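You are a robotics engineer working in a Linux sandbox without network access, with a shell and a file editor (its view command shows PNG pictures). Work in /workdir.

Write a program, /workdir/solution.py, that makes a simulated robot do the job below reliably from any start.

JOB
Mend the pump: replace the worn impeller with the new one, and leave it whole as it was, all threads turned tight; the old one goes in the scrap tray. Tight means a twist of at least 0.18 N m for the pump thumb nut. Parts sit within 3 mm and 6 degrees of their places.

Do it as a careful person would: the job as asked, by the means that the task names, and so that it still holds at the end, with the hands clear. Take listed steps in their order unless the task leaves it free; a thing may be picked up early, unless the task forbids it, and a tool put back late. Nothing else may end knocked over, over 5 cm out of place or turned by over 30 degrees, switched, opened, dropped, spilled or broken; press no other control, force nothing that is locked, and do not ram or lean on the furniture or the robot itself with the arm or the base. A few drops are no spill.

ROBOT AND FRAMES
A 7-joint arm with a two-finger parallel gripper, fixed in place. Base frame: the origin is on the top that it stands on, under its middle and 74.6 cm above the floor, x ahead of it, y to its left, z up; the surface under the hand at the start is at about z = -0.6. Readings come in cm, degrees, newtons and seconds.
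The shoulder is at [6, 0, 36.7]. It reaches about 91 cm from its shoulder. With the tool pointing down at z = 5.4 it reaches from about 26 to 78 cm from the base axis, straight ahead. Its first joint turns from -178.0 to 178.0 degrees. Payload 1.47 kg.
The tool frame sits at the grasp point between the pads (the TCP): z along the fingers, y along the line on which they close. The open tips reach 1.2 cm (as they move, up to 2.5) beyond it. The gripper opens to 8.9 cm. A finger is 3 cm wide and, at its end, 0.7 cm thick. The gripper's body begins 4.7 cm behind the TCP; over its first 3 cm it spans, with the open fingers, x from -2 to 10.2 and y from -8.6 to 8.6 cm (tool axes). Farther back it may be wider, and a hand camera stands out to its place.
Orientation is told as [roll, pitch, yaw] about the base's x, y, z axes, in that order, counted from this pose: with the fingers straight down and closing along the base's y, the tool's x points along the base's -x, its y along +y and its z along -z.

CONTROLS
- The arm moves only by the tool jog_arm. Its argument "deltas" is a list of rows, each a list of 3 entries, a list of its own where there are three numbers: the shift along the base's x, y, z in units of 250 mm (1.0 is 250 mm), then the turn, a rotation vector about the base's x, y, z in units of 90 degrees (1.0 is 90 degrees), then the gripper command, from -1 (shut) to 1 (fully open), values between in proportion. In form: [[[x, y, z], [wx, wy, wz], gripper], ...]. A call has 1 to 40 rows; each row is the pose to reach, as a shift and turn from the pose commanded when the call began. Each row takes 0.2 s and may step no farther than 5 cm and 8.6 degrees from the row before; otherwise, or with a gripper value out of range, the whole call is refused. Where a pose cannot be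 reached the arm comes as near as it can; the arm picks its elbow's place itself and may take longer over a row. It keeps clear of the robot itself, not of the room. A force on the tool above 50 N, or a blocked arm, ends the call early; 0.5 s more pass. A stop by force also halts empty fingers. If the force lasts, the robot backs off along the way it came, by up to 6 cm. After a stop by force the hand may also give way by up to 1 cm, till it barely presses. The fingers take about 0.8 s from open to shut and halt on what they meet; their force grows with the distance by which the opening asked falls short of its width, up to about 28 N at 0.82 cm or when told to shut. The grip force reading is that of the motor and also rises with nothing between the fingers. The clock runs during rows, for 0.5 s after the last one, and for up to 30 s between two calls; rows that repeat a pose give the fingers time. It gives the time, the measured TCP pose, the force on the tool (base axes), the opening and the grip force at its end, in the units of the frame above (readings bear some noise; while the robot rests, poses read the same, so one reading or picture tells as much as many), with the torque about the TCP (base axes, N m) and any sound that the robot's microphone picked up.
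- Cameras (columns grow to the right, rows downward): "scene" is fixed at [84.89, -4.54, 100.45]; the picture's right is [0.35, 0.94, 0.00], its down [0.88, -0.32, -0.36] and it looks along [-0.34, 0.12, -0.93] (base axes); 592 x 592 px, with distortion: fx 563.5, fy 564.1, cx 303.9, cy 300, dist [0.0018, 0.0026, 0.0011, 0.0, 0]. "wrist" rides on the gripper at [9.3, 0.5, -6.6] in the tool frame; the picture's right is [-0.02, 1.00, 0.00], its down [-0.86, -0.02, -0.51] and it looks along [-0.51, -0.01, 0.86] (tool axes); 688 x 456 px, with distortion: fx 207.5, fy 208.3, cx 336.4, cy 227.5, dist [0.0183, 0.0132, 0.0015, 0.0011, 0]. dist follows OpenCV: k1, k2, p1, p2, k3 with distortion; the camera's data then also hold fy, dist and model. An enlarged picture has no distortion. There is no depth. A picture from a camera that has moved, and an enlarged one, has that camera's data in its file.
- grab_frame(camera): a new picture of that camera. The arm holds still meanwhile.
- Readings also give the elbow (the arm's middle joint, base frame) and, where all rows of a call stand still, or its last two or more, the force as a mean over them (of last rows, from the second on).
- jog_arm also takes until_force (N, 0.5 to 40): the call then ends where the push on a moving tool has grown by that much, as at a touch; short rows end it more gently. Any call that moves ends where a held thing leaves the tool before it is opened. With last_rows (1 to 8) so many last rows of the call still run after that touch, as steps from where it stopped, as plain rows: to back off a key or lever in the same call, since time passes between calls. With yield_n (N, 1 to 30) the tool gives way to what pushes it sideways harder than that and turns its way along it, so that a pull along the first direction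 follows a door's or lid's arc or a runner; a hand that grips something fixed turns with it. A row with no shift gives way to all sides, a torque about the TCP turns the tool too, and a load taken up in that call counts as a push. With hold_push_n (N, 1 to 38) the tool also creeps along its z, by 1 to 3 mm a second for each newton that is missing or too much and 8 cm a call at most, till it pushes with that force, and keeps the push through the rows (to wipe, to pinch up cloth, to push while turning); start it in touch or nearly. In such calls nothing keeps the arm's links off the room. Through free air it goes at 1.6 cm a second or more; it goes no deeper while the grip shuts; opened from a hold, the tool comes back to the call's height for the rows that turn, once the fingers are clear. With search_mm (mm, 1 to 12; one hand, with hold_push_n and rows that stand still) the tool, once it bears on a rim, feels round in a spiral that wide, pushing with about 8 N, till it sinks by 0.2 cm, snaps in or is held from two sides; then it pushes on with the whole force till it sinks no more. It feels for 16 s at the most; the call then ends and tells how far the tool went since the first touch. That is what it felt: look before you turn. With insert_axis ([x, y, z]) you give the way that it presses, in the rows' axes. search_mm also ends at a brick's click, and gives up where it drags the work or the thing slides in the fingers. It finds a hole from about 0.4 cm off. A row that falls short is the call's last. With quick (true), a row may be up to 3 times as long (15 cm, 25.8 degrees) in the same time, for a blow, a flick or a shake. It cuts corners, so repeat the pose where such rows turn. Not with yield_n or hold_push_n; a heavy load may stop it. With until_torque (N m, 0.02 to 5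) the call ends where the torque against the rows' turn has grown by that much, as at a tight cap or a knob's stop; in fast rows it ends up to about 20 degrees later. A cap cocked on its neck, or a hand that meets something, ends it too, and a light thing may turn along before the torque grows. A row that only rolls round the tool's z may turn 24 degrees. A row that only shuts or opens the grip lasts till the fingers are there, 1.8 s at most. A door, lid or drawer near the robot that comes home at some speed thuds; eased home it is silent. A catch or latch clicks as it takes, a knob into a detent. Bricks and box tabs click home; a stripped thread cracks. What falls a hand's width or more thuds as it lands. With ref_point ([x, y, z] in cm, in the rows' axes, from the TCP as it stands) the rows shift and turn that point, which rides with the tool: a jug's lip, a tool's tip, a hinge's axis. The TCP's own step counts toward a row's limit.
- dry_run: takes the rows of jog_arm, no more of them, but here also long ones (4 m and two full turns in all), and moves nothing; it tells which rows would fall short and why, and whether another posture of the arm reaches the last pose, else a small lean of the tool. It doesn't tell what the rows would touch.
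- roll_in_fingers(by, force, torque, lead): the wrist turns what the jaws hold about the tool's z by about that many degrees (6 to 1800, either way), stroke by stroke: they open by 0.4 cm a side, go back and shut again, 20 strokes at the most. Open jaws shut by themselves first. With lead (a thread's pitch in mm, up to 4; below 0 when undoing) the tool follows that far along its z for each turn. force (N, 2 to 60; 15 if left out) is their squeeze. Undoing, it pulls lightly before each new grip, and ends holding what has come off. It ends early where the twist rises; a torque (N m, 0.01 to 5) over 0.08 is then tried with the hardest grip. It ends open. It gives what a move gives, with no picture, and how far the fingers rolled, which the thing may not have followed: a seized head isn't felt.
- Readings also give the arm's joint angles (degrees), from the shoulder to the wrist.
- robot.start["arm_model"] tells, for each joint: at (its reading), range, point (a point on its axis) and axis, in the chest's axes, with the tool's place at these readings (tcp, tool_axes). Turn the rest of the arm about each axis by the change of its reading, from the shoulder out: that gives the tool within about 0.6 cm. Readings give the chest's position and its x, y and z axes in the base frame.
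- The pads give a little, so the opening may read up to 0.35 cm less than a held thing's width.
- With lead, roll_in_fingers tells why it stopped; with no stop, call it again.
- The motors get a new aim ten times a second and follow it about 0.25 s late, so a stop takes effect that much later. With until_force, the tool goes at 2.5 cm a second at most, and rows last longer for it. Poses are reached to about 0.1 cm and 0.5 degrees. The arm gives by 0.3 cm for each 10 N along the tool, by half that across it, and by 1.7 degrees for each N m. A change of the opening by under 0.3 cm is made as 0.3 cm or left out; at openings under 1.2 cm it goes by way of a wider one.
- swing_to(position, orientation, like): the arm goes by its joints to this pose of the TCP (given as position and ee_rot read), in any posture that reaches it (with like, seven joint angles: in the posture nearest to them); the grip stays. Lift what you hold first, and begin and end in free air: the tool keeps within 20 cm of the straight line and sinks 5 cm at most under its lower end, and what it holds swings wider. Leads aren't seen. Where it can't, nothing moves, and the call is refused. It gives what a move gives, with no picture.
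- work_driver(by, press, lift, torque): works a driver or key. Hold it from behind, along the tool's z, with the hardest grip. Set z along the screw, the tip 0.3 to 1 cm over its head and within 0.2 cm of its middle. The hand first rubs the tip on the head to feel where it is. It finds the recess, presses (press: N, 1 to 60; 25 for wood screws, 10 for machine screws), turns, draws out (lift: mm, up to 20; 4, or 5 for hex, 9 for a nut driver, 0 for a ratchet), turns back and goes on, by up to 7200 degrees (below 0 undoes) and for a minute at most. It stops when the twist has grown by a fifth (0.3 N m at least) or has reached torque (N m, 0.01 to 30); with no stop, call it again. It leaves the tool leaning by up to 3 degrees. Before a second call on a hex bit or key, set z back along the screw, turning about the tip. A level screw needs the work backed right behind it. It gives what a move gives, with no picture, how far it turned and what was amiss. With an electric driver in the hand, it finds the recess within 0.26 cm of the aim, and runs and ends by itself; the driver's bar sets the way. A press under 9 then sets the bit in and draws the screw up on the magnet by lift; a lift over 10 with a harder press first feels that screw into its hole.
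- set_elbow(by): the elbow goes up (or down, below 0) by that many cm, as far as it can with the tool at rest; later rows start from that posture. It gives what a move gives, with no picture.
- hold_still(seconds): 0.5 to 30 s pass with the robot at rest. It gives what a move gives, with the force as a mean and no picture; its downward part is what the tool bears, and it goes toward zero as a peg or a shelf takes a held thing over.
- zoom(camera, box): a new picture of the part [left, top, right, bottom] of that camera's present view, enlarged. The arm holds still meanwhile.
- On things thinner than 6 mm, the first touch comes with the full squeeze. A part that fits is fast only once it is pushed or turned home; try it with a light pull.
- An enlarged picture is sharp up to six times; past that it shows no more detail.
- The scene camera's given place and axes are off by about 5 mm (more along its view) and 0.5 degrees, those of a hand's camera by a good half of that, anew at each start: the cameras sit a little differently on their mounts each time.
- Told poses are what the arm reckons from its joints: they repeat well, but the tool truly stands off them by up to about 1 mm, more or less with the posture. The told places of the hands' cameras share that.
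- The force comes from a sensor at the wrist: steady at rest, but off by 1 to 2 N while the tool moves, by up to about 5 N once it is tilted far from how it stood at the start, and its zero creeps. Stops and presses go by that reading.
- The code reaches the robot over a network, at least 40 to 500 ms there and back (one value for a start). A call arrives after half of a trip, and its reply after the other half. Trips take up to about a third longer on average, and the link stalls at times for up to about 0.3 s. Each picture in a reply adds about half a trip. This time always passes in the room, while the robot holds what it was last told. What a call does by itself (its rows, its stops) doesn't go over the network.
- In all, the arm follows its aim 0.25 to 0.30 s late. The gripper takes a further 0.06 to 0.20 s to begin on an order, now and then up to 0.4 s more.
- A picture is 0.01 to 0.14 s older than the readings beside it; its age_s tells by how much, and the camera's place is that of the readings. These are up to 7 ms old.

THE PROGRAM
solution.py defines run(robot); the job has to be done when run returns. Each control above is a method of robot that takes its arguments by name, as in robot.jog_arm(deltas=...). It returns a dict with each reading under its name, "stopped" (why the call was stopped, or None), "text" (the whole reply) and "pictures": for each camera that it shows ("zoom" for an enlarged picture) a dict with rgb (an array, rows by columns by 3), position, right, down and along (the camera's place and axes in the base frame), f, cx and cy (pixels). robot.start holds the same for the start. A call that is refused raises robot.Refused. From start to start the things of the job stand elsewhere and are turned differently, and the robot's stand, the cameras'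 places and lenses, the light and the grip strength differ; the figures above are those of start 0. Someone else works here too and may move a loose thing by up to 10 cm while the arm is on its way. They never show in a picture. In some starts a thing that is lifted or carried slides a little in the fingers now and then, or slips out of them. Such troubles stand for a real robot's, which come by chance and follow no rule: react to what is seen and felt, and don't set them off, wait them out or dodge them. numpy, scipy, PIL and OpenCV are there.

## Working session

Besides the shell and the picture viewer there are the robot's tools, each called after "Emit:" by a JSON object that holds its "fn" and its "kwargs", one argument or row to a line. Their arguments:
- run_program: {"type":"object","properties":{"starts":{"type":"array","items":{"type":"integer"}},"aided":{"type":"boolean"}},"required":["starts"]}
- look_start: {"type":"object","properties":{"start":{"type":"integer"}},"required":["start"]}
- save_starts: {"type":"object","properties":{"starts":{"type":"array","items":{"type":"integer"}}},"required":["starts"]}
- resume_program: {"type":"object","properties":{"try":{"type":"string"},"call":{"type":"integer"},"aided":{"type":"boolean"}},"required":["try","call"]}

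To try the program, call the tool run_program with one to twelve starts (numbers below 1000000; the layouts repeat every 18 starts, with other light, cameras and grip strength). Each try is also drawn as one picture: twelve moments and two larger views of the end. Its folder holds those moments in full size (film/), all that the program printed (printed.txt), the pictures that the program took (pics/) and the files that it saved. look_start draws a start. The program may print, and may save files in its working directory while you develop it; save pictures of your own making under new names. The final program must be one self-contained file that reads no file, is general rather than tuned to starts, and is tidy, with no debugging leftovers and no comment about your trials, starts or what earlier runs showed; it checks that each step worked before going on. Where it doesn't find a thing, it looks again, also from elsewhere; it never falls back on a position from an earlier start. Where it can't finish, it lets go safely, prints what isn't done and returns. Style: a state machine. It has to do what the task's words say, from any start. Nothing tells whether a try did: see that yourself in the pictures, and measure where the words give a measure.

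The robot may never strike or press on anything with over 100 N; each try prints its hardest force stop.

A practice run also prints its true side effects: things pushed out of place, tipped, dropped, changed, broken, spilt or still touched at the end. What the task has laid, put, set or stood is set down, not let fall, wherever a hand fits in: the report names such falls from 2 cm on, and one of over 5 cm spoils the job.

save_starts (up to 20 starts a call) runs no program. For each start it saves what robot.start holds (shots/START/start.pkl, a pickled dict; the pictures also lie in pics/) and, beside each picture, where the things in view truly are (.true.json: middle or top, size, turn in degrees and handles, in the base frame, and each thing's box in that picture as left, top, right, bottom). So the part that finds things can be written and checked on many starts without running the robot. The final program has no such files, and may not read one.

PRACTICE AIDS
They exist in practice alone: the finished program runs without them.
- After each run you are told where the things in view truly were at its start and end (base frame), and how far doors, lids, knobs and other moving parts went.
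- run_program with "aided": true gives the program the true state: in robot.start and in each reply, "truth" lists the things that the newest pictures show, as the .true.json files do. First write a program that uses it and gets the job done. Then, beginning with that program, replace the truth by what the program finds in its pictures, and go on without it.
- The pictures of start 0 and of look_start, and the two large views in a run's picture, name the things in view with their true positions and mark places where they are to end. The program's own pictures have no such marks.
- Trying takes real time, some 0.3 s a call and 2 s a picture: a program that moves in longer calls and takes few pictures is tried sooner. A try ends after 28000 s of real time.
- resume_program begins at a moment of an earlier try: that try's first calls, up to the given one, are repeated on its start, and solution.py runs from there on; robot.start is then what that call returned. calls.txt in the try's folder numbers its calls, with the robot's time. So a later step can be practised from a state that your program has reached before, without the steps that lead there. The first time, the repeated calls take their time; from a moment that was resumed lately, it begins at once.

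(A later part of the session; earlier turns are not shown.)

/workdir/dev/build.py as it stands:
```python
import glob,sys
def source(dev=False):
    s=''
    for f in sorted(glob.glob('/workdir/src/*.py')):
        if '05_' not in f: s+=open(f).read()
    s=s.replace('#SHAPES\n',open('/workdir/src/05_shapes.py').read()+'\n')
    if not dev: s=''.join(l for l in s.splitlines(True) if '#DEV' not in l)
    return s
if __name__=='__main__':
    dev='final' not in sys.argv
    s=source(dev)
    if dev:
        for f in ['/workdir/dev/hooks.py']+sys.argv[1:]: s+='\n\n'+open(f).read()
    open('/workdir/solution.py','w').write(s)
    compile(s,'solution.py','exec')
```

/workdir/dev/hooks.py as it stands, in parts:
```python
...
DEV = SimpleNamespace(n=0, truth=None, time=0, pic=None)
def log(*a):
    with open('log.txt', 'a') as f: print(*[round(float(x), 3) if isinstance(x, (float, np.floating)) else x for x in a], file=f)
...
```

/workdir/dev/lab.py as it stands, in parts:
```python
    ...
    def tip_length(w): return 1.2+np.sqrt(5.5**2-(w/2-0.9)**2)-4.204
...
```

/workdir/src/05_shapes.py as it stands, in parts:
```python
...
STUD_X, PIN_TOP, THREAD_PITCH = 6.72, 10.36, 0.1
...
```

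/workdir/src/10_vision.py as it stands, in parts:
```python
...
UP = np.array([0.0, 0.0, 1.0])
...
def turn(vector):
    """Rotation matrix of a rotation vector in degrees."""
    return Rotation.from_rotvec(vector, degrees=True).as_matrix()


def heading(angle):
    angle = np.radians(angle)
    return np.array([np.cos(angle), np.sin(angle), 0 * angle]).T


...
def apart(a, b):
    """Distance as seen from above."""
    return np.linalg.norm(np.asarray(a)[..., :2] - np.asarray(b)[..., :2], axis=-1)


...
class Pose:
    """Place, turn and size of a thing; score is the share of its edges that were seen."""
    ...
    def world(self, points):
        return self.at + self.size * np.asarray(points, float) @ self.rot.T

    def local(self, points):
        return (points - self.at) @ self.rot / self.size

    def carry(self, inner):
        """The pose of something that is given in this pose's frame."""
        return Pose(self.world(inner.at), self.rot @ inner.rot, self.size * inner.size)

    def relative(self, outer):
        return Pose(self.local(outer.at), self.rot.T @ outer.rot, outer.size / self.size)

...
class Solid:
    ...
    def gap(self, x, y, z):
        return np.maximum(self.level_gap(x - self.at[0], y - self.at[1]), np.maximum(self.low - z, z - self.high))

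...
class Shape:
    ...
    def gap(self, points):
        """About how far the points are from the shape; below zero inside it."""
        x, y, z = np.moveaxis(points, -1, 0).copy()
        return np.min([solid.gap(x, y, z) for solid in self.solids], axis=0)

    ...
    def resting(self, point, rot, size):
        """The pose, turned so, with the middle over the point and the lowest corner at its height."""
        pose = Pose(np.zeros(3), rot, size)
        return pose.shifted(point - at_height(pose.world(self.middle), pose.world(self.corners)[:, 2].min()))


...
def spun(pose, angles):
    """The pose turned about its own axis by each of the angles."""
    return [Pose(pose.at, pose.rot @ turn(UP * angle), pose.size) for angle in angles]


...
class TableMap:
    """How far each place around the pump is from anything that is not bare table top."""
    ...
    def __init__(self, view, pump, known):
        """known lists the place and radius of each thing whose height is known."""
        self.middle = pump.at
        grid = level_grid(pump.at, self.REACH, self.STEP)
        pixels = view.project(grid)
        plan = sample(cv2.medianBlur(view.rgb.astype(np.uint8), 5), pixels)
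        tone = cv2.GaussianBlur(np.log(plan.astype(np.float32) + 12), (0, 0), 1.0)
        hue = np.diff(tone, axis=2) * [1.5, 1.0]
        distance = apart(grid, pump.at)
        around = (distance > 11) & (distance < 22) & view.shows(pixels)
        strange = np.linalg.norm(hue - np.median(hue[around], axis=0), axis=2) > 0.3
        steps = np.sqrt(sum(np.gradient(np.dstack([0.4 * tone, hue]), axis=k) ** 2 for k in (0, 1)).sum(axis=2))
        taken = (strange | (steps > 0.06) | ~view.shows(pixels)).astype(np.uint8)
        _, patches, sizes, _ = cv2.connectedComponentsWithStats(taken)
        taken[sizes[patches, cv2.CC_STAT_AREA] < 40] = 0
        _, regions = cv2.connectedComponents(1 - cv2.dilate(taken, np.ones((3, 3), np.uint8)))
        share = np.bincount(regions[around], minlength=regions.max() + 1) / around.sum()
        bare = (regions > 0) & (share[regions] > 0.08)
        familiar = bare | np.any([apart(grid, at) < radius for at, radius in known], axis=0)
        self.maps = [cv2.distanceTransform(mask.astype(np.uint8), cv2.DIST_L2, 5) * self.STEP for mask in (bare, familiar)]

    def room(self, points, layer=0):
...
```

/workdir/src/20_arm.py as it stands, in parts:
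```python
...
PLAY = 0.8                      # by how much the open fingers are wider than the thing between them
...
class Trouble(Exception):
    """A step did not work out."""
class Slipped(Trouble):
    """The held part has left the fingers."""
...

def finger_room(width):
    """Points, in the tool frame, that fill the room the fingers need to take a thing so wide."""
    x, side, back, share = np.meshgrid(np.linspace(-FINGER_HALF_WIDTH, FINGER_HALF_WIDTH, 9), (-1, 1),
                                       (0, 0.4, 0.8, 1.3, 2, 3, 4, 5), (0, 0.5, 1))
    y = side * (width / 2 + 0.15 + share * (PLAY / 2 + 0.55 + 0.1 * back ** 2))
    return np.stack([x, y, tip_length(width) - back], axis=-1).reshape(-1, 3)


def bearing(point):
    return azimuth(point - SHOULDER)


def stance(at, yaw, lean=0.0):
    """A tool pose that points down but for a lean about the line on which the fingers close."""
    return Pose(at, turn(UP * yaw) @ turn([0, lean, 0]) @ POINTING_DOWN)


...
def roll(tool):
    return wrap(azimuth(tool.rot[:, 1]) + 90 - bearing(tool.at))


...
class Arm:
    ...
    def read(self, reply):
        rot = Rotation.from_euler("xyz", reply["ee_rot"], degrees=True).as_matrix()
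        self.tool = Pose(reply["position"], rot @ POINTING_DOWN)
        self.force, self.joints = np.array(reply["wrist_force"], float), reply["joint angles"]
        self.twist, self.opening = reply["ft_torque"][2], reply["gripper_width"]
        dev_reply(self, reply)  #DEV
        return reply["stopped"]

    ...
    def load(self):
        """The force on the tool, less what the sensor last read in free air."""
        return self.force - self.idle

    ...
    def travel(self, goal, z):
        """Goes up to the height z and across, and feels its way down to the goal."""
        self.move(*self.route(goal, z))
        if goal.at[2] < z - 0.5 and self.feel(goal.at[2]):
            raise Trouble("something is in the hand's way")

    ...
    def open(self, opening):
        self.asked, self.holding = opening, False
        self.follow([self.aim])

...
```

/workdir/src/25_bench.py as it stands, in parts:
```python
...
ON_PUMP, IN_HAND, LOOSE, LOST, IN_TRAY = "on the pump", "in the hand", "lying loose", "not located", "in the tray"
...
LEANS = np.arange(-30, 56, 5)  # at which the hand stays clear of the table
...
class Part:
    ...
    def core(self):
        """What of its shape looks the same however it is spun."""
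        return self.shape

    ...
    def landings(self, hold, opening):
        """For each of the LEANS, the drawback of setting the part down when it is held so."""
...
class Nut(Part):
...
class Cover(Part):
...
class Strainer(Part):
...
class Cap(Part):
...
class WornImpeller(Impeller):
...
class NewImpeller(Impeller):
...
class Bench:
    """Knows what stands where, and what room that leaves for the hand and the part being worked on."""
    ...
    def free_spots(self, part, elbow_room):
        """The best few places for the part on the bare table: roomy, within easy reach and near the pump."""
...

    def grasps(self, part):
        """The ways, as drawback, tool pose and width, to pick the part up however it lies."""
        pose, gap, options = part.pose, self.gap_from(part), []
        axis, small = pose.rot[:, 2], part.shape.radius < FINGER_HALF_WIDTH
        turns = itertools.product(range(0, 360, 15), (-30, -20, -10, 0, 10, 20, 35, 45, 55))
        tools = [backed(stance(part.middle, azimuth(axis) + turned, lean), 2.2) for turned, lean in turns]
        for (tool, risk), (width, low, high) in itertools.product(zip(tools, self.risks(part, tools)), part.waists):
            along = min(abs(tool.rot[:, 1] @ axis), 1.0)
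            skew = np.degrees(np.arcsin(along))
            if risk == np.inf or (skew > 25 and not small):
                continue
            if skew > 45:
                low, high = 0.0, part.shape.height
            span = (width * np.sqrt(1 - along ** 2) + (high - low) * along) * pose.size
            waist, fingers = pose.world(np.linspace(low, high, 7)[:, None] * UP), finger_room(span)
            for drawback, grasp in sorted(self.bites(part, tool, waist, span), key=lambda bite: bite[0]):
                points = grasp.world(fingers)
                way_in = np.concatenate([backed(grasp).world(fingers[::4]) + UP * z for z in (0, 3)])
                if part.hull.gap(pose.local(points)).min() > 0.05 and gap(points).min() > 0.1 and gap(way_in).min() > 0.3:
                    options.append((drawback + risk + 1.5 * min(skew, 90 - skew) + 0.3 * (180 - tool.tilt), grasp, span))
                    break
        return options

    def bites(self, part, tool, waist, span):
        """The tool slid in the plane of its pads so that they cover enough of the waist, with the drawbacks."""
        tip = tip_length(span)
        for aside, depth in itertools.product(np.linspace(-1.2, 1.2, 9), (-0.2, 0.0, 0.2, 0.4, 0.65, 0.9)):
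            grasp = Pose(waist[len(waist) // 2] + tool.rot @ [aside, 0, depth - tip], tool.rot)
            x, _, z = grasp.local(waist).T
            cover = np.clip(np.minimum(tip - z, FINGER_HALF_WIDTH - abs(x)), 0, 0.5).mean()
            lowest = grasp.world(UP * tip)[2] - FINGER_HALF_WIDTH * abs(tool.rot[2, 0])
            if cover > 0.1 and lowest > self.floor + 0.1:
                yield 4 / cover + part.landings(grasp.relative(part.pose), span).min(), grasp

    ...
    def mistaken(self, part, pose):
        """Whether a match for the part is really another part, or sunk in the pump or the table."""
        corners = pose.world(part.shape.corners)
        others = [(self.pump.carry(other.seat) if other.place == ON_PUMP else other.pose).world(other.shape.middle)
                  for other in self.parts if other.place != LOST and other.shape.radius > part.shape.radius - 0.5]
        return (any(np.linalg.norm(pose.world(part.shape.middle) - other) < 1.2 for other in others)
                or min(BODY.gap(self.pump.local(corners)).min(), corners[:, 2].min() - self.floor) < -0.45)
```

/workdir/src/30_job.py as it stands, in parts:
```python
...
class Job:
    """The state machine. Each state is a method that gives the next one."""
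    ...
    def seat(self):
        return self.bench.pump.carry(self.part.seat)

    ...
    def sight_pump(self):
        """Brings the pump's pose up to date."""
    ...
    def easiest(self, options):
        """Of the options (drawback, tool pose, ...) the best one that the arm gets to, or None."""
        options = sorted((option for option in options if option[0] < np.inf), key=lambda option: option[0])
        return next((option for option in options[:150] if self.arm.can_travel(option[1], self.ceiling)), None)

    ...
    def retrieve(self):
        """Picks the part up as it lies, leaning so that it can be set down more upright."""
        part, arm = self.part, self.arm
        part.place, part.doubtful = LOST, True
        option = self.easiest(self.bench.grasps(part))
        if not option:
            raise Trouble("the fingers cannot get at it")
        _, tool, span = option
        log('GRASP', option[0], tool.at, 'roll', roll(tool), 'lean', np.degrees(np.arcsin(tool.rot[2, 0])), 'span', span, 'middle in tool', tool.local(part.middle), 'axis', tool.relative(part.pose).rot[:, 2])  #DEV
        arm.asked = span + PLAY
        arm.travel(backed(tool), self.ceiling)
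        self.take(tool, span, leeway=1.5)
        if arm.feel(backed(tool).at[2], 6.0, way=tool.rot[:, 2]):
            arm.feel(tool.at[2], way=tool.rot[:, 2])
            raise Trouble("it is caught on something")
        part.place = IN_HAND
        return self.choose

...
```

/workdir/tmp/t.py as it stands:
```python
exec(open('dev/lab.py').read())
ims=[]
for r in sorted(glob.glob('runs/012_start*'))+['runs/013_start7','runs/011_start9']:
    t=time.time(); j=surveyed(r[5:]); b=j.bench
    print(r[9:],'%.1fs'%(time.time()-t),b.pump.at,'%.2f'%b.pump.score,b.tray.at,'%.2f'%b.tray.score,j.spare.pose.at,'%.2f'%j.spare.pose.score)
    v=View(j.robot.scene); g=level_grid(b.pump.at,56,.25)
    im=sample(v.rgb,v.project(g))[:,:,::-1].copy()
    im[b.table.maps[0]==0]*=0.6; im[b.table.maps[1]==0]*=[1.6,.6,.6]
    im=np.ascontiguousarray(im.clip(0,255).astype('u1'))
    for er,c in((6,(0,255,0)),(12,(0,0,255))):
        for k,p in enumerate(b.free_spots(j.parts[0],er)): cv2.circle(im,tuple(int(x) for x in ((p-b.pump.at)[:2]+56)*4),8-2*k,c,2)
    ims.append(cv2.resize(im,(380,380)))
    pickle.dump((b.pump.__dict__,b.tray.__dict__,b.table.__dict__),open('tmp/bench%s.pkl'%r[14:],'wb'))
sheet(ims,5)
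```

View /workdir/tmp/a.png

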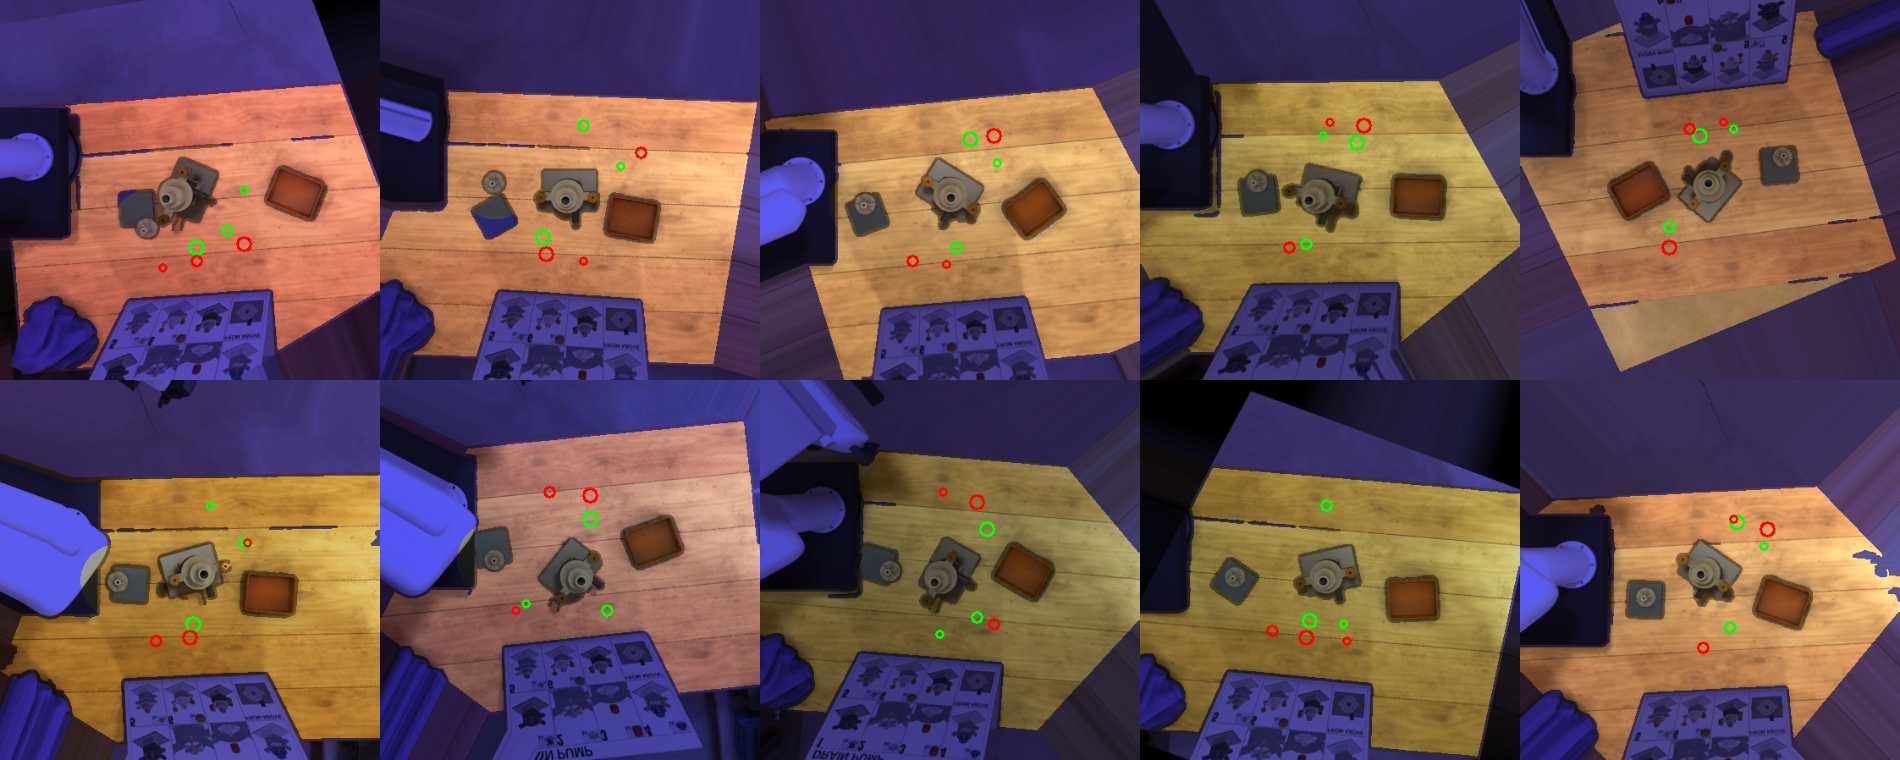

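```bash
cd /workdir && python3 - <<'E'
s=open('src/10_vision.py').read()
s=s.replace('''        bare = (regions > 0) & (share[regions] > 0.08)
        familiar = bare | np.any([apart(grid, at) < radius for at, radius in known], axis=0)
        self.maps = [cv2.distanceTransform(mask.astype(np.uint8), cv2.DIST_L2, 5) * self.STEP for mask in (bare, familiar)]
''','''        bare = ((regions > 0) & (share[regions] > 0.08)).astype(np.uint8)
        bare = cv2.morphologyEx(bare, cv2.MORPH_CLOSE, np.ones((7, 7), np.uint8))
        familiar = bare | np.any([apart(grid, at) < radius for at, radius in known], axis=0)
        self.maps = [cv2.distanceTransform(mask, cv2.DIST_L2, 5) * self.STEP for mask in (bare, familiar)]
''')
open('src/10_vision.py','w').write(s)
E
python3 tmp/t.py >/dev/null; cat >> dev/lab.py <<'E'
def bench_for(n):
    p,t,m=pickle.load(open('/workdir/tmp/bench%d.pkl'%n,'rb')); T=TableMap.__new__(TableMap); T.__dict__=m
    parts=[Nut(STUD_X),Nut(-STUD_X),Cover(),Strainer(),Cap(),WornImpeller(),NewImpeller(place=LOST)]
    return Bench(parts,Pose(**p),Pose(**t),T)
def lean_of(t): return np.degrees(np.arcsin(t.rot[2,0]))
def describe(b,part,opts):
    if not opts: return 'NONE'
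    c,t,span=min(opts,key=lambda o:o[0]); h=t.relative(part.pose); L=part.landings(h,span); k=L.argmin()
    tl=stance(np.zeros(3),0,LEANS[k]); p=tl.carry(h)
    drop=p.world(part.shape.corners)[:,2].min()-tl.world(finger_room(span))[:,2].min()
    return 'n=%d c=%.0f lean %.0f roll %.0f span %.1f ax.y %.1f mid %s -> lean %d tilt %.0f drop %.2f'%(len(opts),c,lean_of(t),roll(t),span,h.rot[1,2],(t.local(part.middle)-UP*tip_length(span)).round(1),LEANS[k],p.tilt,drop)
E
cat > tmp/t2.py <<'E'
exec(open('dev/lab.py').read())
rng=np.random.default_rng(0)
b=bench_for(7)
for i in (0,4,3,2,6,5):
    part=b.parts[i]; part.place=LOST
    at=b.free_spots(part,12)[0]
    for tilt in (0,part.side,part.side,180):
        part.pose=part.shape.resting(at,turn(UP*rng.uniform(0,360))@turn([0,tilt,0])@turn(UP*90),1.0)
        t=time.time(); o=b.grasps(part)
        print(part.name,tilt,'%.1fs'%(time.time()-t),describe(b,part,o))
    part.place=ON_PUMP if i<6 else LOST
print('near pump')
part=b.parts[0]; part.place=LOST
for k in range(24):
    r=rng.uniform(5.5,14); a=rng.uniform(-70,70); loc=r*heading(a); loc[2]=0.6*(abs(loc[0])<7.7 and abs(loc[1])<5.8)
    tilt=[0,90,90,180][k%4]
    part.pose=part.shape.resting(b.pump.world(loc),turn(UP*rng.uniform(0,360))@turn([0,tilt,0]),1.0)
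    print(loc.round(1),tilt,describe(b,part,b.grasps(part)))
E
python3 tmp/t2.py
```

```text
thumb nut 0 0.6s n=166 c=9 lean 0 roll 6 span 2.6 ax.y 0.0 mid [ 0.9 -0.  -0.7] -> lean 0 tilt 0 drop -0.20
thumb nut 90 0.6s n=173 c=69 lean -20 roll 56 span 2.6 ax.y -0.0 mid [-0.5  0.  -0.3] -> lean 55 tilt 15 drop -0.03
thumb nut 90 0.6s n=168 c=49 lean -20 roll -24 span 2.6 ax.y -0.0 mid [-0.8  0.  -0.3] -> lean 55 tilt 15 drop -0.28
thumb nut 180 0.5s n=172 c=251 lean 55 roll -4 span 2.6 ax.y 0.0 mid [-1.   0.  -0.5] -> lean -25 tilt 100 drop 0.10
shaft cap 0 0.5s n=166 c=14 lean 0 roll 6 span 1.9 ax.y 0.0 mid [ 0.9 -0.  -0.5] -> lean 0 tilt 0 drop -0.32
shaft cap 90 0.5s n=173 c=57 lean -10 roll -70 span 1.9 ax.y -0.0 mid [-0.5  0.  -0.4] -> lean 55 tilt 25 drop -0.10
shaft cap 90 0.5s n=171 c=55 lean 55 roll -1 span 1.9 ax.y 0.0 mid [-0.7  0.  -0.3] -> lean -20 tilt 15 drop -0.04
shaft cap 180 0.6s n=172 c=255 lean 55 roll -2 span 1.9 ax.y 0.0 mid [-1.  -0.  -0.1] -> lean -25 tilt 100 drop 0.12
strainer 0 0.9s n=168 c=12 lean 0 roll 6 span 4.5 ax.y 0.0 mid [ 0.9 -0.  -0.8] -> lean 0 tilt 0 drop -0.78
strainer 120 0.5s n=71 c=70 lean -30 roll -64 span 7.6 ax.y 0.0 mid [ 2.  -0.  -0.7] -> lean 55 tilt 35 drop -0.20
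strainer 120 0.5s n=63 c=78 lean -30 roll -107 span 7.6 ax.y -0.0 mid [ 2.  -0.  -0.6] -> lean 55 tilt 35 drop -0.20
strainer 180 1.5s n=226 c=226 lean -10 roll 7 span 7.6 ax.y 0.0 mid [1.1 0.  0.7] -> lean 50 tilt 120 drop -1.11
cover 0 1.8s n=346 c=12 lean 0 roll 6 span 2.8 ax.y 0.0 mid [ 0.9 -0.   0.8] -> lean 0 tilt 0 drop -3.78
cover 118 0.7s n=26 c=69 lean -30 roll -26 span 2.8 ax.y -0.0 mid [-2.  -0.  -0.6] -> lean 55 tilt 33 drop -4.98
cover 118 0.8s n=33 c=78 lean -30 roll -135 span 2.8 ax.y 0.0 mid [-2.   0.  -0.6] -> lean 55 tilt 33 drop -4.98
cover 180 2.9s n=20 c=235 lean 0 roll -6 span 5.6 ax.y -0.0 mid [ 0.9 -0.   0.2] -> lean 55 tilt 125 drop -1.05
new impeller 0 1.1s n=167 c=13 lean 0 roll 6 span 1.8 ax.y 0.0 mid [ 0.9 -0.   0.1] -> lean 0 tilt 0 drop -1.12
new impeller 148 0.8s n=88 c=98 lean 55 roll -25 span 5.8 ax.y 0.0 mid [-0.6  0.  -0.6] -> lean -30 tilt 63 drop -1.46
new impeller 148 0.9s n=104 c=141 lean -30 roll 69 span 5.8 ax.y -0.0 mid [ 1.4 -0.  -0.2] -> lean 55 tilt 63 drop -0.53
new impeller 180 1.1s n=164 c=219 lean -20 roll -7 span 5.8 ax.y -0.0 mid [1.2 0.  0.2] -> lean 10 tilt 150 drop -1.09
worn impeller 0 1.1s n=167 c=13 lean 0 roll 6 span 1.8 ax.y 0.0 mid [ 0.9 -0.   0.1] -> lean 0 tilt 0 drop -1.12
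worn impeller 148 0.7s n=86 c=8 lean 0 roll 5 span 5.8 ax.y -0.0 mid [1.4 0.  0.1] -> lean 0 tilt 148 drop -1.49
worn impeller 148 0.7s n=82 c=9 lean 0 roll 22 span 5.8 ax.y -0.0 mid [ 0.4 -0.   0.1] -> lean 0 tilt 148 drop -1.49
worn impeller 180 1.1s n=171 c=8 lean 0 roll -2 span 5.8 ax.y 0.0 mid [ 0.9 -0.   0.3] -> lean 0 tilt 180 drop -1.32
near pump
[10.3 -3.   0. ] 0 n=53 c=22 lean 0 roll 109 span 2.6 ax.y 0.0 mid [-0.3  0.  -0.7] -> lean 0 tilt 0 drop -0.20
[12.4  6.1  0. ] 90 n=62 c=52 lean -20 roll -140 span 2.6 ax.y -0.0 mid [-0.5  0.  -0.3] -> lean 55 tilt 15 drop -0.04
[10.9 -3.   0. ] 90 n=55 c=86 lean 55 roll -144 span 2.9 ax.y -0.3 mid [-0.2  0.1 -0.2] -> lean -30 tilt 16 drop -0.01
[11.6  0.7  0. ] 180 n=53 c=253 lean 55 roll -92 span 2.6 ax.y 0.0 mid [-1.   0.  -0.5] -> lean -25 tilt 100 drop 0.10
[5.6 7.8 0. ] 0 n=32 c=31 lean -20 roll -144 span 2.6 ax.y 0.0 mid [ 1.  -0.  -0.4] -> lean -20 tilt 0 drop -0.29
[8.4 1.5 0. ] 90 n=13 c=69 lean 55 roll -85 span 2.6 ax.y -0.0 mid [-0.8  0.  -0. ] -> lean -25 tilt 10 drop -0.01
[ 9.7 -4.1  0. ] 90 n=55 c=51 lean -20 roll 113 span 2.6 ax.y 0.0 mid [-0.5 -0.  -0.3] -> lean 55 tilt 15 drop -0.04
[10.3 -8.1  0. ] 180 n=82 c=257 lean 55 roll -78 span 2.6 ax.y 0.0 mid [-1.  -0.  -0.5] -> lean -25 tilt 100 drop 0.10
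[4.3 4.5 0.6] 0 n=9 c=44 lean 55 roll 18 span 2.6 ax.y 0.0 mid [-1.1  0.  -0.5] -> lean 55 tilt 0 drop -0.24
[4.6 6.  0. ] 90 n=20 c=258 lean 45 roll 10 span 2.6 ax.y 0.0 mid [-1.1  0.  -0.4] -> lean 45 tilt 90 drop -0.75
[ 5.5 -6.3  0. ] 90 n=36 c=58 lean 55 roll -44 span 2.6 ax.y 0.0 mid [-0.8 -0.  -0. ] -> lean -25 tilt 10 drop -0.01
[ 9.7 -7.5  0. ] 180 n=75 c=254 lean 55 roll -72 span 2.6 ax.y -0.0 mid [-1.   0.  -0.5] -> lean -25 tilt 100 drop 0.10
[ 6.6 -6.   0. ] 0 n=43 c=28 lean -20 roll 94 span 2.6 ax.y 0.0 mid [ 0.4 -0.  -0.2] -> lean -20 tilt 0 drop -0.32
[ 9.2 -4.9  0. ] 90 n=55 c=99 lean 55 roll 21 span 2.9 ax.y 0.3 mid [-0.8 -0.1 -0. ] -> lean -30 tilt 16 drop 0.12
[3.4 6.3 0. ] 90 n=19 c=240 lean -30 roll -147 span 1.7 ax.y 1.0 mid [ 0.   0.  -0.2] -> lean 0 tilt 90 drop -1.11
[6.1 2.  0.6] 180 n=4 c=263 lean 55 roll 2 span 2.6 ax.y 0.0 mid [-1.  -0.  -0.3] -> lean -25 tilt 100 drop -0.09
[4.1 8.3 0. ] 0 n=32 c=29 lean -20 roll -143 span 2.6 ax.y 0.0 mid [ 1.  -0.  -0.4] -> lean -20 tilt 0 drop -0.29
[8.7 2.6 0. ] 90 n=18 c=253 lean -30 roll 145 span 2.9 ax.y 0.3 mid [ 0.5 -0.1 -0.8] -> lean -30 tilt 90 drop -0.16
[13.5 -1.3  0. ] 90 n=77 c=82 lean 55 roll 54 span 2.9 ax.y 0.3 mid [-0.2 -0.1 -0.2] -> lean -30 tilt 16 drop -0.01
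[9.7 0.7 0. ] 180 n=22 c=257 lean 55 roll -69 span 2.6 ax.y 0.0 mid [-1.  -0.  -0.5] -> lean -25 tilt 100 drop 0.10
[7.6 4.9 0.6] 0 n=23 c=32 lean -30 roll -149 span 2.6 ax.y 0.0 mid [ 0.7 -0.  -0.4] -> lean -30 tilt 0 drop -0.09
[  7.9 -10.8   0. ] 90 n=98 c=215 lean -10 roll 52 span 2.6 ax.y -0.0 mid [ 0.5  0.  -0.7] -> lean -10 tilt 90 drop -0.47
[ 5.5 12.2  0. ] 90 n=76 c=216 lean -10 roll -88 span 1.7 ax.y -1.0 mid [ 0.9  0.  -0.6] -> lean 0 tilt 90 drop -0.67
[ 4.9 11.9  0. ] 180 n=75 c=260 lean 55 roll 42 span 2.6 ax.y 0.0 mid [-1.  -0.  -0.5] -> lean -25 tilt 100 drop 0.10
```

```bash
cd /workdir && python3 - <<'E'
s=open('src/25_bench.py').read()
s=s.replace("yield 4 / cover + part.landings","yield 4 / cover + 3 * abs(aside) + part.landings")
s=s.replace("options.append((drawback + risk + 1.5 * min(skew, 90 - skew) + 0.3 * (180 - tool.tilt), grasp, span))","drawback += 1.5 * min(skew, 90 - skew) + 0.3 * (180 - tool.tilt) + 10 * (width != part.width)\n                    options.append((drawback + risk, grasp, span))")
open('src/25_bench.py','w').write(s)
E
cat > tmp/t2.py <<'E'
exec(open('dev/lab.py').read())
rng=np.random.default_rng(0)
b=bench_for(7)
for p in b.parts[:5]: p.place=LOST
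part=b.parts[4]
for r,z,tilt,az in [(2.3,8.2,0,0),(2.3,8.2,180,0),(2.3,7.54,0,0),(2.3,7.54,180,0),(1.9,8.2,0,0),(2.3,7.54,90,0),(2.3,7.54,90,180),(1.75,7.7,90,0),(2.2,7.54,90,90),(2.2,7.54,90,45),(2.2,8.2,90,45),(2.2,7.54,90,20),(2.2,7.6,45,90),(2.2,7.6,135,70),(2.2,7.6,30,0)]:
    part.pose=part.shape.resting(b.pump.world([0,r,z]),b.pump.rot@turn(UP*(90+az))@turn([0,tilt,0]),1.0)
    print(r,z,tilt,az,b.mistaken(part,part.pose),describe(b,part,b.grasps(part)))
part=b.parts[5]; part.place=LOST
for at,tilt in [((0,.5,10.4),15),((0,1.5,9.6),35),((0,2,9.9),18)]:
    part.pose=Pose(b.pump.world(at),b.pump.rot@turn(UP*(90))@turn([0,tilt,0]),1.0)
    print(at,tilt,b.mistaken(part,part.pose),describe(b,part,b.grasps(part)))
E
python3 tmp/t2.py
```

```text
2.3 8.2 0 0 False n=37 c=27 lean 0 roll 61 span 1.9 ax.y 0.0 mid [-0.9 -0.  -0.1] -> lean 0 tilt 0 drop -0.72
2.3 8.2 180 0 False n=78 c=260 lean 55 roll -116 span 1.9 ax.y -0.0 mid [-1.   0.  -0.1] -> lean -25 tilt 100 drop 0.13
2.3 7.54 0 0 False NONE
2.3 7.54 180 0 False n=4 c=438 lean 10 roll 64 span 1.9 ax.y 0.0 mid [-1.2  0.   0.1] -> lean 10 tilt 180 drop -0.88
1.9 8.2 0 0 False n=56 c=18 lean 0 roll 61 span 1.9 ax.y 0.0 mid [-0.9 -0.  -0.5] -> lean 0 tilt 0 drop -0.33
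2.3 7.54 90 0 False n=2 c=238 lean 0 roll 64 span 1.9 ax.y 0.0 mid [-1.3 -0.  -0.2] -> lean 0 tilt 90 drop -0.76
2.3 7.54 90 180 False NONE
1.75 7.7 90 0 False n=4 c=102 lean -10 roll -116 span 1.9 ax.y -0.0 mid [ 0.7  0.  -0.2] -> lean 55 tilt 25 drop 0.77
2.2 7.54 90 90 False n=2 c=225 lean 0 roll 64 span 1.7 ax.y 1.0 mid [-1.2 -0.  -0.2] -> lean 0 tilt 90 drop -0.76
2.2 7.54 90 45 False NONE
2.2 8.2 90 45 False n=23 c=289 lean -10 roll 64 span 2.4 ax.y 0.7 mid [-1.   0.1 -0.4] -> lean -10 tilt 90 drop -0.15
2.2 7.54 90 20 False NONE
2.2 7.6 45 90 False n=13 c=326 lean 55 roll -116 span 2.5 ax.y -0.7 mid [-1.2  0.  -0.2] -> lean -20 tilt 79 drop 0.02
2.2 7.6 135 70 False n=12 c=318 lean 45 roll 61 span 2.4 ax.y 0.7 mid [-1.3  0.1 -0.2] -> lean -20 tilt 98 drop 0.07
2.2 7.6 30 0 False n=13 c=40 lean 35 roll 65 span 1.9 ax.y 0.0 mid [-1.2 -0.  -0.3] -> lean 5 tilt 0 drop -0.50
(0, 0.5, 10.4) 15 False n=301 c=19 lean 10 roll 64 span 1.8 ax.y 0.0 mid [0.  0.  0.1] -> lean -5 tilt 0 drop -0.99
(0, 1.5, 9.6) 35 False n=155 c=25 lean 35 roll 67 span 1.8 ax.y 0.0 mid [-0.  -0.   0.1] -> lean 0 tilt 0 drop -1.12
(0, 2, 9.9) 18 False n=276 c=23 lean 20 roll 66 span 1.8 ax.y 0.0 mid [-0.   0.   0.1] -> lean 0 tilt 2 drop -1.22
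```

```bash
cd /workdir && python3 - <<'E'
s=open('src/20_arm.py').read()
s=s.replace("def finger_room(width):","def finger_room(width, play=PLAY):").replace("share * (PLAY / 2 + 0.55","share * (play / 2 + 0.55")
open('src/20_arm.py','w').write(s)
s=open('src/25_bench.py').read()
s=s.replace('''    def grasps(self, part):
        """The ways, as drawback, tool pose and width, to pick the part up however it lies."""''','''    def grasps(self, part, play=PLAY):
        """The ways, as drawback, tool pose and width, to pick the part up however it lies."""''')
s=s.replace("finger_room(span)","finger_room(span, play)").replace("gap(points).min() > 0.1 and","gap(points).min() > play / 4 - 0.1 and")
s=s.replace("np.linspace(-1.2, 1.2, 9)","np.linspace(-1.35, 1.35, 19)").replace("if cover > 0.1 and","if cover > 0.06 and")
open('src/25_bench.py','w').write(s)
s=open('src/30_job.py').read()
s=s.replace('''        option = self.easiest(self.bench.grasps(part))
        if not option:
            raise Trouble("the fingers cannot get at it")
''','''        for play in (PLAY, PLAY / 2):
            if option := self.easiest(self.bench.grasps(part, play)):
                break
        else:
            raise Trouble("the fingers cannot get at it")
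''').replace("arm.asked = span + PLAY","arm.asked = span + play")
open('src/30_job.py','w').write(s)
E
sed -i 's/describe(b,part,b.grasps(part))/describe(b,part,b.grasps(part) or print("tight") or b.grasps(part,0.4)),"%.0f"%time.process_time()/' tmp/t2.py; python3 tmp/t2.py
```

```text
2.3 8.2 0 0 False n=51 c=27 lean 0 roll 61 span 1.9 ax.y 0.0 mid [-0.8 -0.  -0.1] -> lean 0 tilt 0 drop -0.72 8
2.3 8.2 180 0 False n=84 c=258 lean 55 roll -116 span 1.9 ax.y -0.0 mid [-0.8  0.  -0.1] -> lean -25 tilt 100 drop 0.07 15
2.3 7.54 0 0 False n=5 c=59 lean 20 roll 62 span 1.9 ax.y 0.0 mid [-1.3  0.   0.1] -> lean 20 tilt 0 drop -0.86 23
2.3 7.54 180 0 False n=15 c=279 lean 55 roll -116 span 1.9 ax.y -0.0 mid [-1.4  0.   0.1] -> lean -25 tilt 100 drop 0.14 31
1.9 8.2 0 0 False n=68 c=18 lean 0 roll 61 span 1.9 ax.y 0.0 mid [-0.9 -0.  -0.5] -> lean 0 tilt 0 drop -0.33 38
2.3 7.54 90 0 False n=2 c=238 lean 0 roll 64 span 1.9 ax.y 0.0 mid [-1.3 -0.  -0.2] -> lean 0 tilt 90 drop -0.76 44
2.3 7.54 90 180 False n=2 c=243 lean 0 roll 64 span 1.9 ax.y 0.0 mid [-1.2  0.  -0.2] -> lean 0 tilt 90 drop -0.76 51
1.75 7.7 90 0 False n=8 c=102 lean -10 roll -116 span 1.9 ax.y -0.0 mid [ 0.7  0.  -0.2] -> lean 55 tilt 25 drop 0.77 57
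2.2 7.54 90 90 False n=2 c=225 lean 0 roll 64 span 1.7 ax.y 1.0 mid [-1.   0.  -0.2] -> lean 0 tilt 90 drop -0.76 64
2.2 7.54 90 45 False n=1 c=311 lean 0 roll 63 span 2.4 ax.y 0.7 mid [-1.4  0.1 -0.2] -> lean 0 tilt 90 drop -0.76 70
2.2 8.2 90 45 False n=37 c=288 lean -10 roll 64 span 2.4 ax.y 0.7 mid [-0.8  0.1 -0.4] -> lean -10 tilt 90 drop -0.18 76
2.2 7.54 90 20 False n=2 c=266 lean 0 roll 68 span 2.2 ax.y 0.3 mid [-1.5  0.  -0.2] -> lean 0 tilt 90 drop -0.76 82
2.2 7.6 45 90 False n=21 c=325 lean 55 roll -116 span 2.5 ax.y -0.7 mid [-1.  -0.  -0.2] -> lean -20 tilt 79 drop -0.03 89
2.2 7.6 135 70 False n=27 c=318 lean 45 roll 61 span 2.4 ax.y 0.7 mid [-1.3  0.1 -0.2] -> lean -20 tilt 98 drop 0.07 96
2.2 7.6 30 0 False n=20 c=40 lean -30 roll -115 span 1.9 ax.y -0.0 mid [ 1.1  0.  -0.1] -> lean 0 tilt 0 drop -0.73 104
(0, 0.5, 10.4) 15 False n=351 c=19 lean 10 roll 64 span 1.8 ax.y 0.0 mid [0.  0.  0.1] -> lean -5 tilt 0 drop -0.99 107
(0, 1.5, 9.6) 35 False n=187 c=25 lean 35 roll 67 span 1.8 ax.y 0.0 mid [-0.  -0.   0.1] -> lean 0 tilt 0 drop -1.12 111
(0, 2, 9.9) 18 False n=334 c=23 lean 20 roll 66 span 1.8 ax.y 0.0 mid [-0.   0.   0.1] -> lean 0 tilt 2 drop -1.22 115
```

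```bash
cd /workdir && sed -i 's/yield 4 \/ cover + 3/yield 1.5 \/ cover ** 2 + 3/' src/25_bench.py && cat > dev/juggle.py <<'E'
# practice only: forced drops. PLAN[i] = list of kinds for part i; STOP = index after which the run ends
def _todo(job): return PLAN[job.parts.index(job.part)]
def juggle(self):
    part, arm, bench = self.part, self.arm, self.bench
    kind = _todo(self).pop(0)
    rng = np.random.default_rng(int(abs(bench.pump.at[0]) * 1000) + DEV.n)
    part.leaving = True
    if kind in 'Aa':
        self.sight_pump()
        off = rng.uniform(0.1, 0.3) if kind == 'a' else rng.uniform(0.3, 0.6 + part.core.radius * 0.3)
        at = self.seat.at + UP * (PIN_TOP - part.seat_height + rng.uniform(1, 4)) + off * heading(rng.uniform(0, 360))
        tools = [s.carry(self.hold.relative(Pose(np.zeros(3)))) for s in spun(Pose(at, self.seat.rot, self.seat.size), range(0, 360, part.symmetry or 15))]
        tool = min(tools, key=lambda t: abs(roll(t)))
    else:
        at = bench.free_spots(part, 12)[0]
        if kind == 'E': at = bench.pump.world([0, rng.choice([-1, 1]) * rng.uniform(4.5, 6), 10 + 6 * (self.kept[2].place == ON_PUMP)])
        lean = {'B': rng.uniform(25, 50), 'b': rng.uniform(0, 8), 'E': 0}[kind]
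        tool = stance(at + UP * (rng.uniform(3, 6) + 4), bearing(at) + 180 + rng.uniform(-30, 30), lean)
    arm.travel(tool, self.ceiling + 4 * (kind == 'E'))
    log('FORCED DROP', part.name, kind, tool.at)
    arm.open(min(part.width + 4, 8.9))
    self.visits.clear()
    raise Slipped('forced')
def _wrap(name):
    old = getattr(Job, name)
    def state(self):
        if _todo(self) and not self.part.doubtful: return juggle(self)
        return old(self)
    state.__name__ = name
    setattr(Job, name, state)
for _n in ('park', 'scrap', 'offer'): _wrap(_n)
_choose = Job.choose
def choose(self):
    if self.part.place in (LOOSE, IN_TRAY):
        if _todo(self):
            self.part.doubtful = False
            if self.part.pose.tilt < 10: return self.fetch
        if self.parts.index(self.part) == STOP: return None
    return _choose(self)
Job.choose = choose
E
cat > dev/p1.py <<'E'
PLAN = [list(s) for s in ('BAa', '', '', '', '', '', '')]; STOP = 0
E
cat > dev/ev.sh <<'E'
#!/bin/bash
# ev.sh run [from [to]] : events only
awk -v a=${2:-0} -v b=${3:-99999} '{ if ($1==".") n=$2; if (n>=a && n<=b) print }' /workdir/runs/$1/log.txt | grep -E "${PAT:-TROUBLE|FORCED|GRASP|SET DOWN|TILE|EXAMINE|left the tool|give_up|inspect|above 50}" | sed 's/  */ /g; s/, /,/g; s/\[ /[/g; s/ \]/]/g' | cut -c1-200
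E
chmod +x dev/ev.sh; python3 dev/build.py dev/juggle.py dev/p1.py
```

```text
(no output)
```

Emit:
{"fn": "run_program", "kwargs": {
  "starts": [7,6,0,4],
  "aided": true
}}

```text
start 7: the program ran to its end; ended at 1236 s after 704 calls; force stops 0; side effects: none; picture: runs/014_start7/film.png
truly, at the start (base frame, cm): drain pump middle [52.5, 13.7, 4.7], turned -12.0 degrees; new impeller middle [24.7, 14.8, 1.4], turned 117.0 degrees; lint strainer middle [52.3, 12.9, 9.7], turned -12.0 degrees; pump cover middle [52.3, 12.9, 11.7], turned -12.0 degrees; pump thumb nut middle [45.8, 14.3, 10.1], turned -5.0 degrees; pump thumb nut middle [58.9, 11.5, 10.1], turned 27.0 degrees; drainer scrap top [76.4, 20.9, 0.0], turned -3.0 degrees
truly, at the end (base frame, cm): 
Setback with the thumb nut in park: forced.
Setback with the thumb nut in offer: forced.
Not done: the worn impeller is on the pump, not in the scrap tray; the new impeller is not located and not fitted anew; the thumb nut is not located and not fitted anew; the thumb nut is on the pump and not fitted anew; the cover is on the pump and not fitted anew; the strainer is on the pump and not fitted anew; the shaft cap is on the pump and not fitted anew.

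start 6: the program ran to its end; ended at 1384 s after 723 calls; force stops 0; side effects: none; picture: runs/014_start6/film.png
truly, at the start (base frame, cm): drain pump middle [38.5, 19.4, 4.6], turned -60.0 degrees; new impeller middle [20.4, 19.0, 1.2], turned 100.0 degrees; lint strainer middle [37.8, 19.0, 9.7], turned -60.0 degrees; pump cover middle [37.8, 19.0, 11.7], turned -60.0 degrees; pump thumb nut middle [34.4, 24.9, 10.0], turned -60.0 degrees; pump thumb nut middle [41.2, 13.1, 10.2], turned -100.0 degrees; drainer scrap top [59.6, 19.2, -0.2], turned 30.0 degrees; scrap tray middle [59.6, 19.2, 0.9], turned 30.0 degrees; pump leaflet middle [31.2, 54.8, 12.6], turned 5.0 degrees; spare part board middle [16.2, 17.0, -0.2], turned 17.0 degrees
truly, at the end (base frame, cm): drain pump middle [38.3, 19.4, 4.6], turned -59.0 degrees; new impeller middle [20.4, 19.0, 1.2], turned 100.0 degrees; lint strainer middle [37.6, 19.0, 9.7], turned -59.0 degrees; pump cover middle [37.6, 18.9, 11.7], turned -59.0 degrees; pump thumb nut middle [39.9, 24.3, 1.4], turned 90.0 degrees; pump thumb nut middle [41.1, 13.2, 10.2], turned -99.0 degrees; drainer scrap top [59.6, 19.2, -0.2], turned 30.0 degrees; scrap tray middle [59.6, 19.2, 0.9], turned 30.0 degrees
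Setback with the thumb nut in park: forced.
Setback with the thumb nut in offer: forced.
Not done: the worn impeller is on the pump, not in the scrap tray; the new impeller is not located and not fitted anew; the thumb nut is not located and not fitted anew; the thumb nut is on the pump and not fitted anew; the cover is on the pump and not fitted anew; the strainer is on the pump and not fitted anew; the shaft cap is on the pump and not fitted anew.

start 0: the program ran to its end; ended at 1058 s after 573 calls; force stops 0; side effects: none; picture: runs/014_start0/film.png
truly, at the start (base frame, cm): drain pump middle [45.0, 10.6, 4.6], turned -68.0 degrees; new impeller middle [31.9, 21.7, 1.0], turned -60.0 degrees; lint strainer middle [44.3, 10.3, 9.7], turned -68.0 degrees; pump cover middle [44.3, 10.3, 11.7], turned -68.0 degrees; pump thumb nut middle [41.7, 16.6, 10.1], turned -13.0 degrees; pump thumb nut middle [46.9, 4.1, 10.1], turned 61.0 degrees; drainer scrap top [75.7, 10.9, -0.2], turned 22.0 degrees; spare part board middle [29.0, 15.9, -0.2], turned -4.0 degrees; scrap tray middle [75.7, 10.9, 0.9], turned 22.0 degrees; pump leaflet middle [48.0, 51.5, 12.7], turned -4.0 degrees
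truly, at the end (base frame, cm): drain pump middle [45.0, 10.7, 4.6], turned -67.0 degrees; new impeller middle [31.9, 21.7, 1.0], turned -60.0 degrees; pump cover middle [44.3, 10.4, 11.7], turned -67.0 degrees; pump thumb nut middle [61.8, -12.1, 0.3], turned 43.0 degrees; pump thumb nut middle [46.9, 4.1, 10.1], turned 62.0 degrees; drainer scrap top [75.7, 10.9, -0.2], turned 22.0 degrees; spare part board middle [29.0, 15.9, -0.2], turned -4.0 degrees; pump leaflet middle [48.0, 51.5, 12.7], turned -4.0 degrees; purple t-shirt middle [5.4, 52.7, 2.6], its own corners (two of the hem, then the upper outer ends) [[5.5, 46.5, -0.5], [5.9, 51.9, -0.4], [15.8, 55.3, -0.5], [-1.9, 48.0, -0.5]], the middle of its top edge [7.5, 61.7, -0.2], 19% lying open
Setback with the thumb nut in park: forced.
Not done: the worn impeller is on the pump, not in the scrap tray; the new impeller is not located and not fitted anew; the thumb nut is not located and not fitted anew; the thumb nut is on the pump and not fitted anew; the cover is on the pump and not fitted anew; the strainer is on the pump and not fitted anew; the shaft cap is on the pump and not fitted anew.

start 4: the program ran to its end; ended at 1208 s after 583 calls; force stops 0; side effects: none; picture: runs/014_start4/film.png
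truly, at the start (base frame, cm): drain pump middle [41.0, 11.5, 4.5], turned -16.0 degrees; new impeller middle [19.3, 14.2, 1.0], turned 18.0 degrees; lint strainer middle [40.8, 10.7, 9.6], turned -16.0 degrees; pump cover middle [40.8, 10.7, 11.7], turned -16.0 degrees; pump thumb nut middle [34.1, 12.6, 9.9], turned -16.0 degrees; pump thumb nut middle [47.4, 8.8, 10.1], turned 136.0 degrees; drainer scrap top [63.6, 17.3, -0.4], turned 4.0 degrees; scrap tray middle [63.6, 17.3, 0.7], turned 4.0 degrees; spare part board middle [22.9, 15.0, -0.4], turned 4.0 degrees
truly, at the end (base frame, cm): drain pump middle [41.0, 11.5, 4.5], turned -16.0 degrees; new impeller middle [19.3, 14.2, 1.0], turned 18.0 degrees; lint strainer middle [40.8, 10.7, 9.6], turned -16.0 degrees; pump cover middle [40.8, 10.7, 11.7], turned -16.0 degrees; pump thumb nut middle [43.2, 27.1, 0.1], turned 113.0 degrees; pump thumb nut middle [47.4, 8.8, 10.1], turned 136.0 degrees; drainer scrap top [63.6, 17.3, -0.4], turned 4.0 degrees; scrap tray middle [63.6, 17.3, 0.7], turned 4.0 degrees
Setback with the thumb nut in park: forced.
Not done: the worn impeller is on the pump, not in the scrap tray; the new impeller is not located and not fitted anew; the thumb nut is not located and not fitted anew; the thumb nut is on the pump and not fitted anew; the cover is on the pump and not fitted anew; the strainer is on the pump and not fitted anew; the shaft cap is on the pump and not fitted anew.
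```

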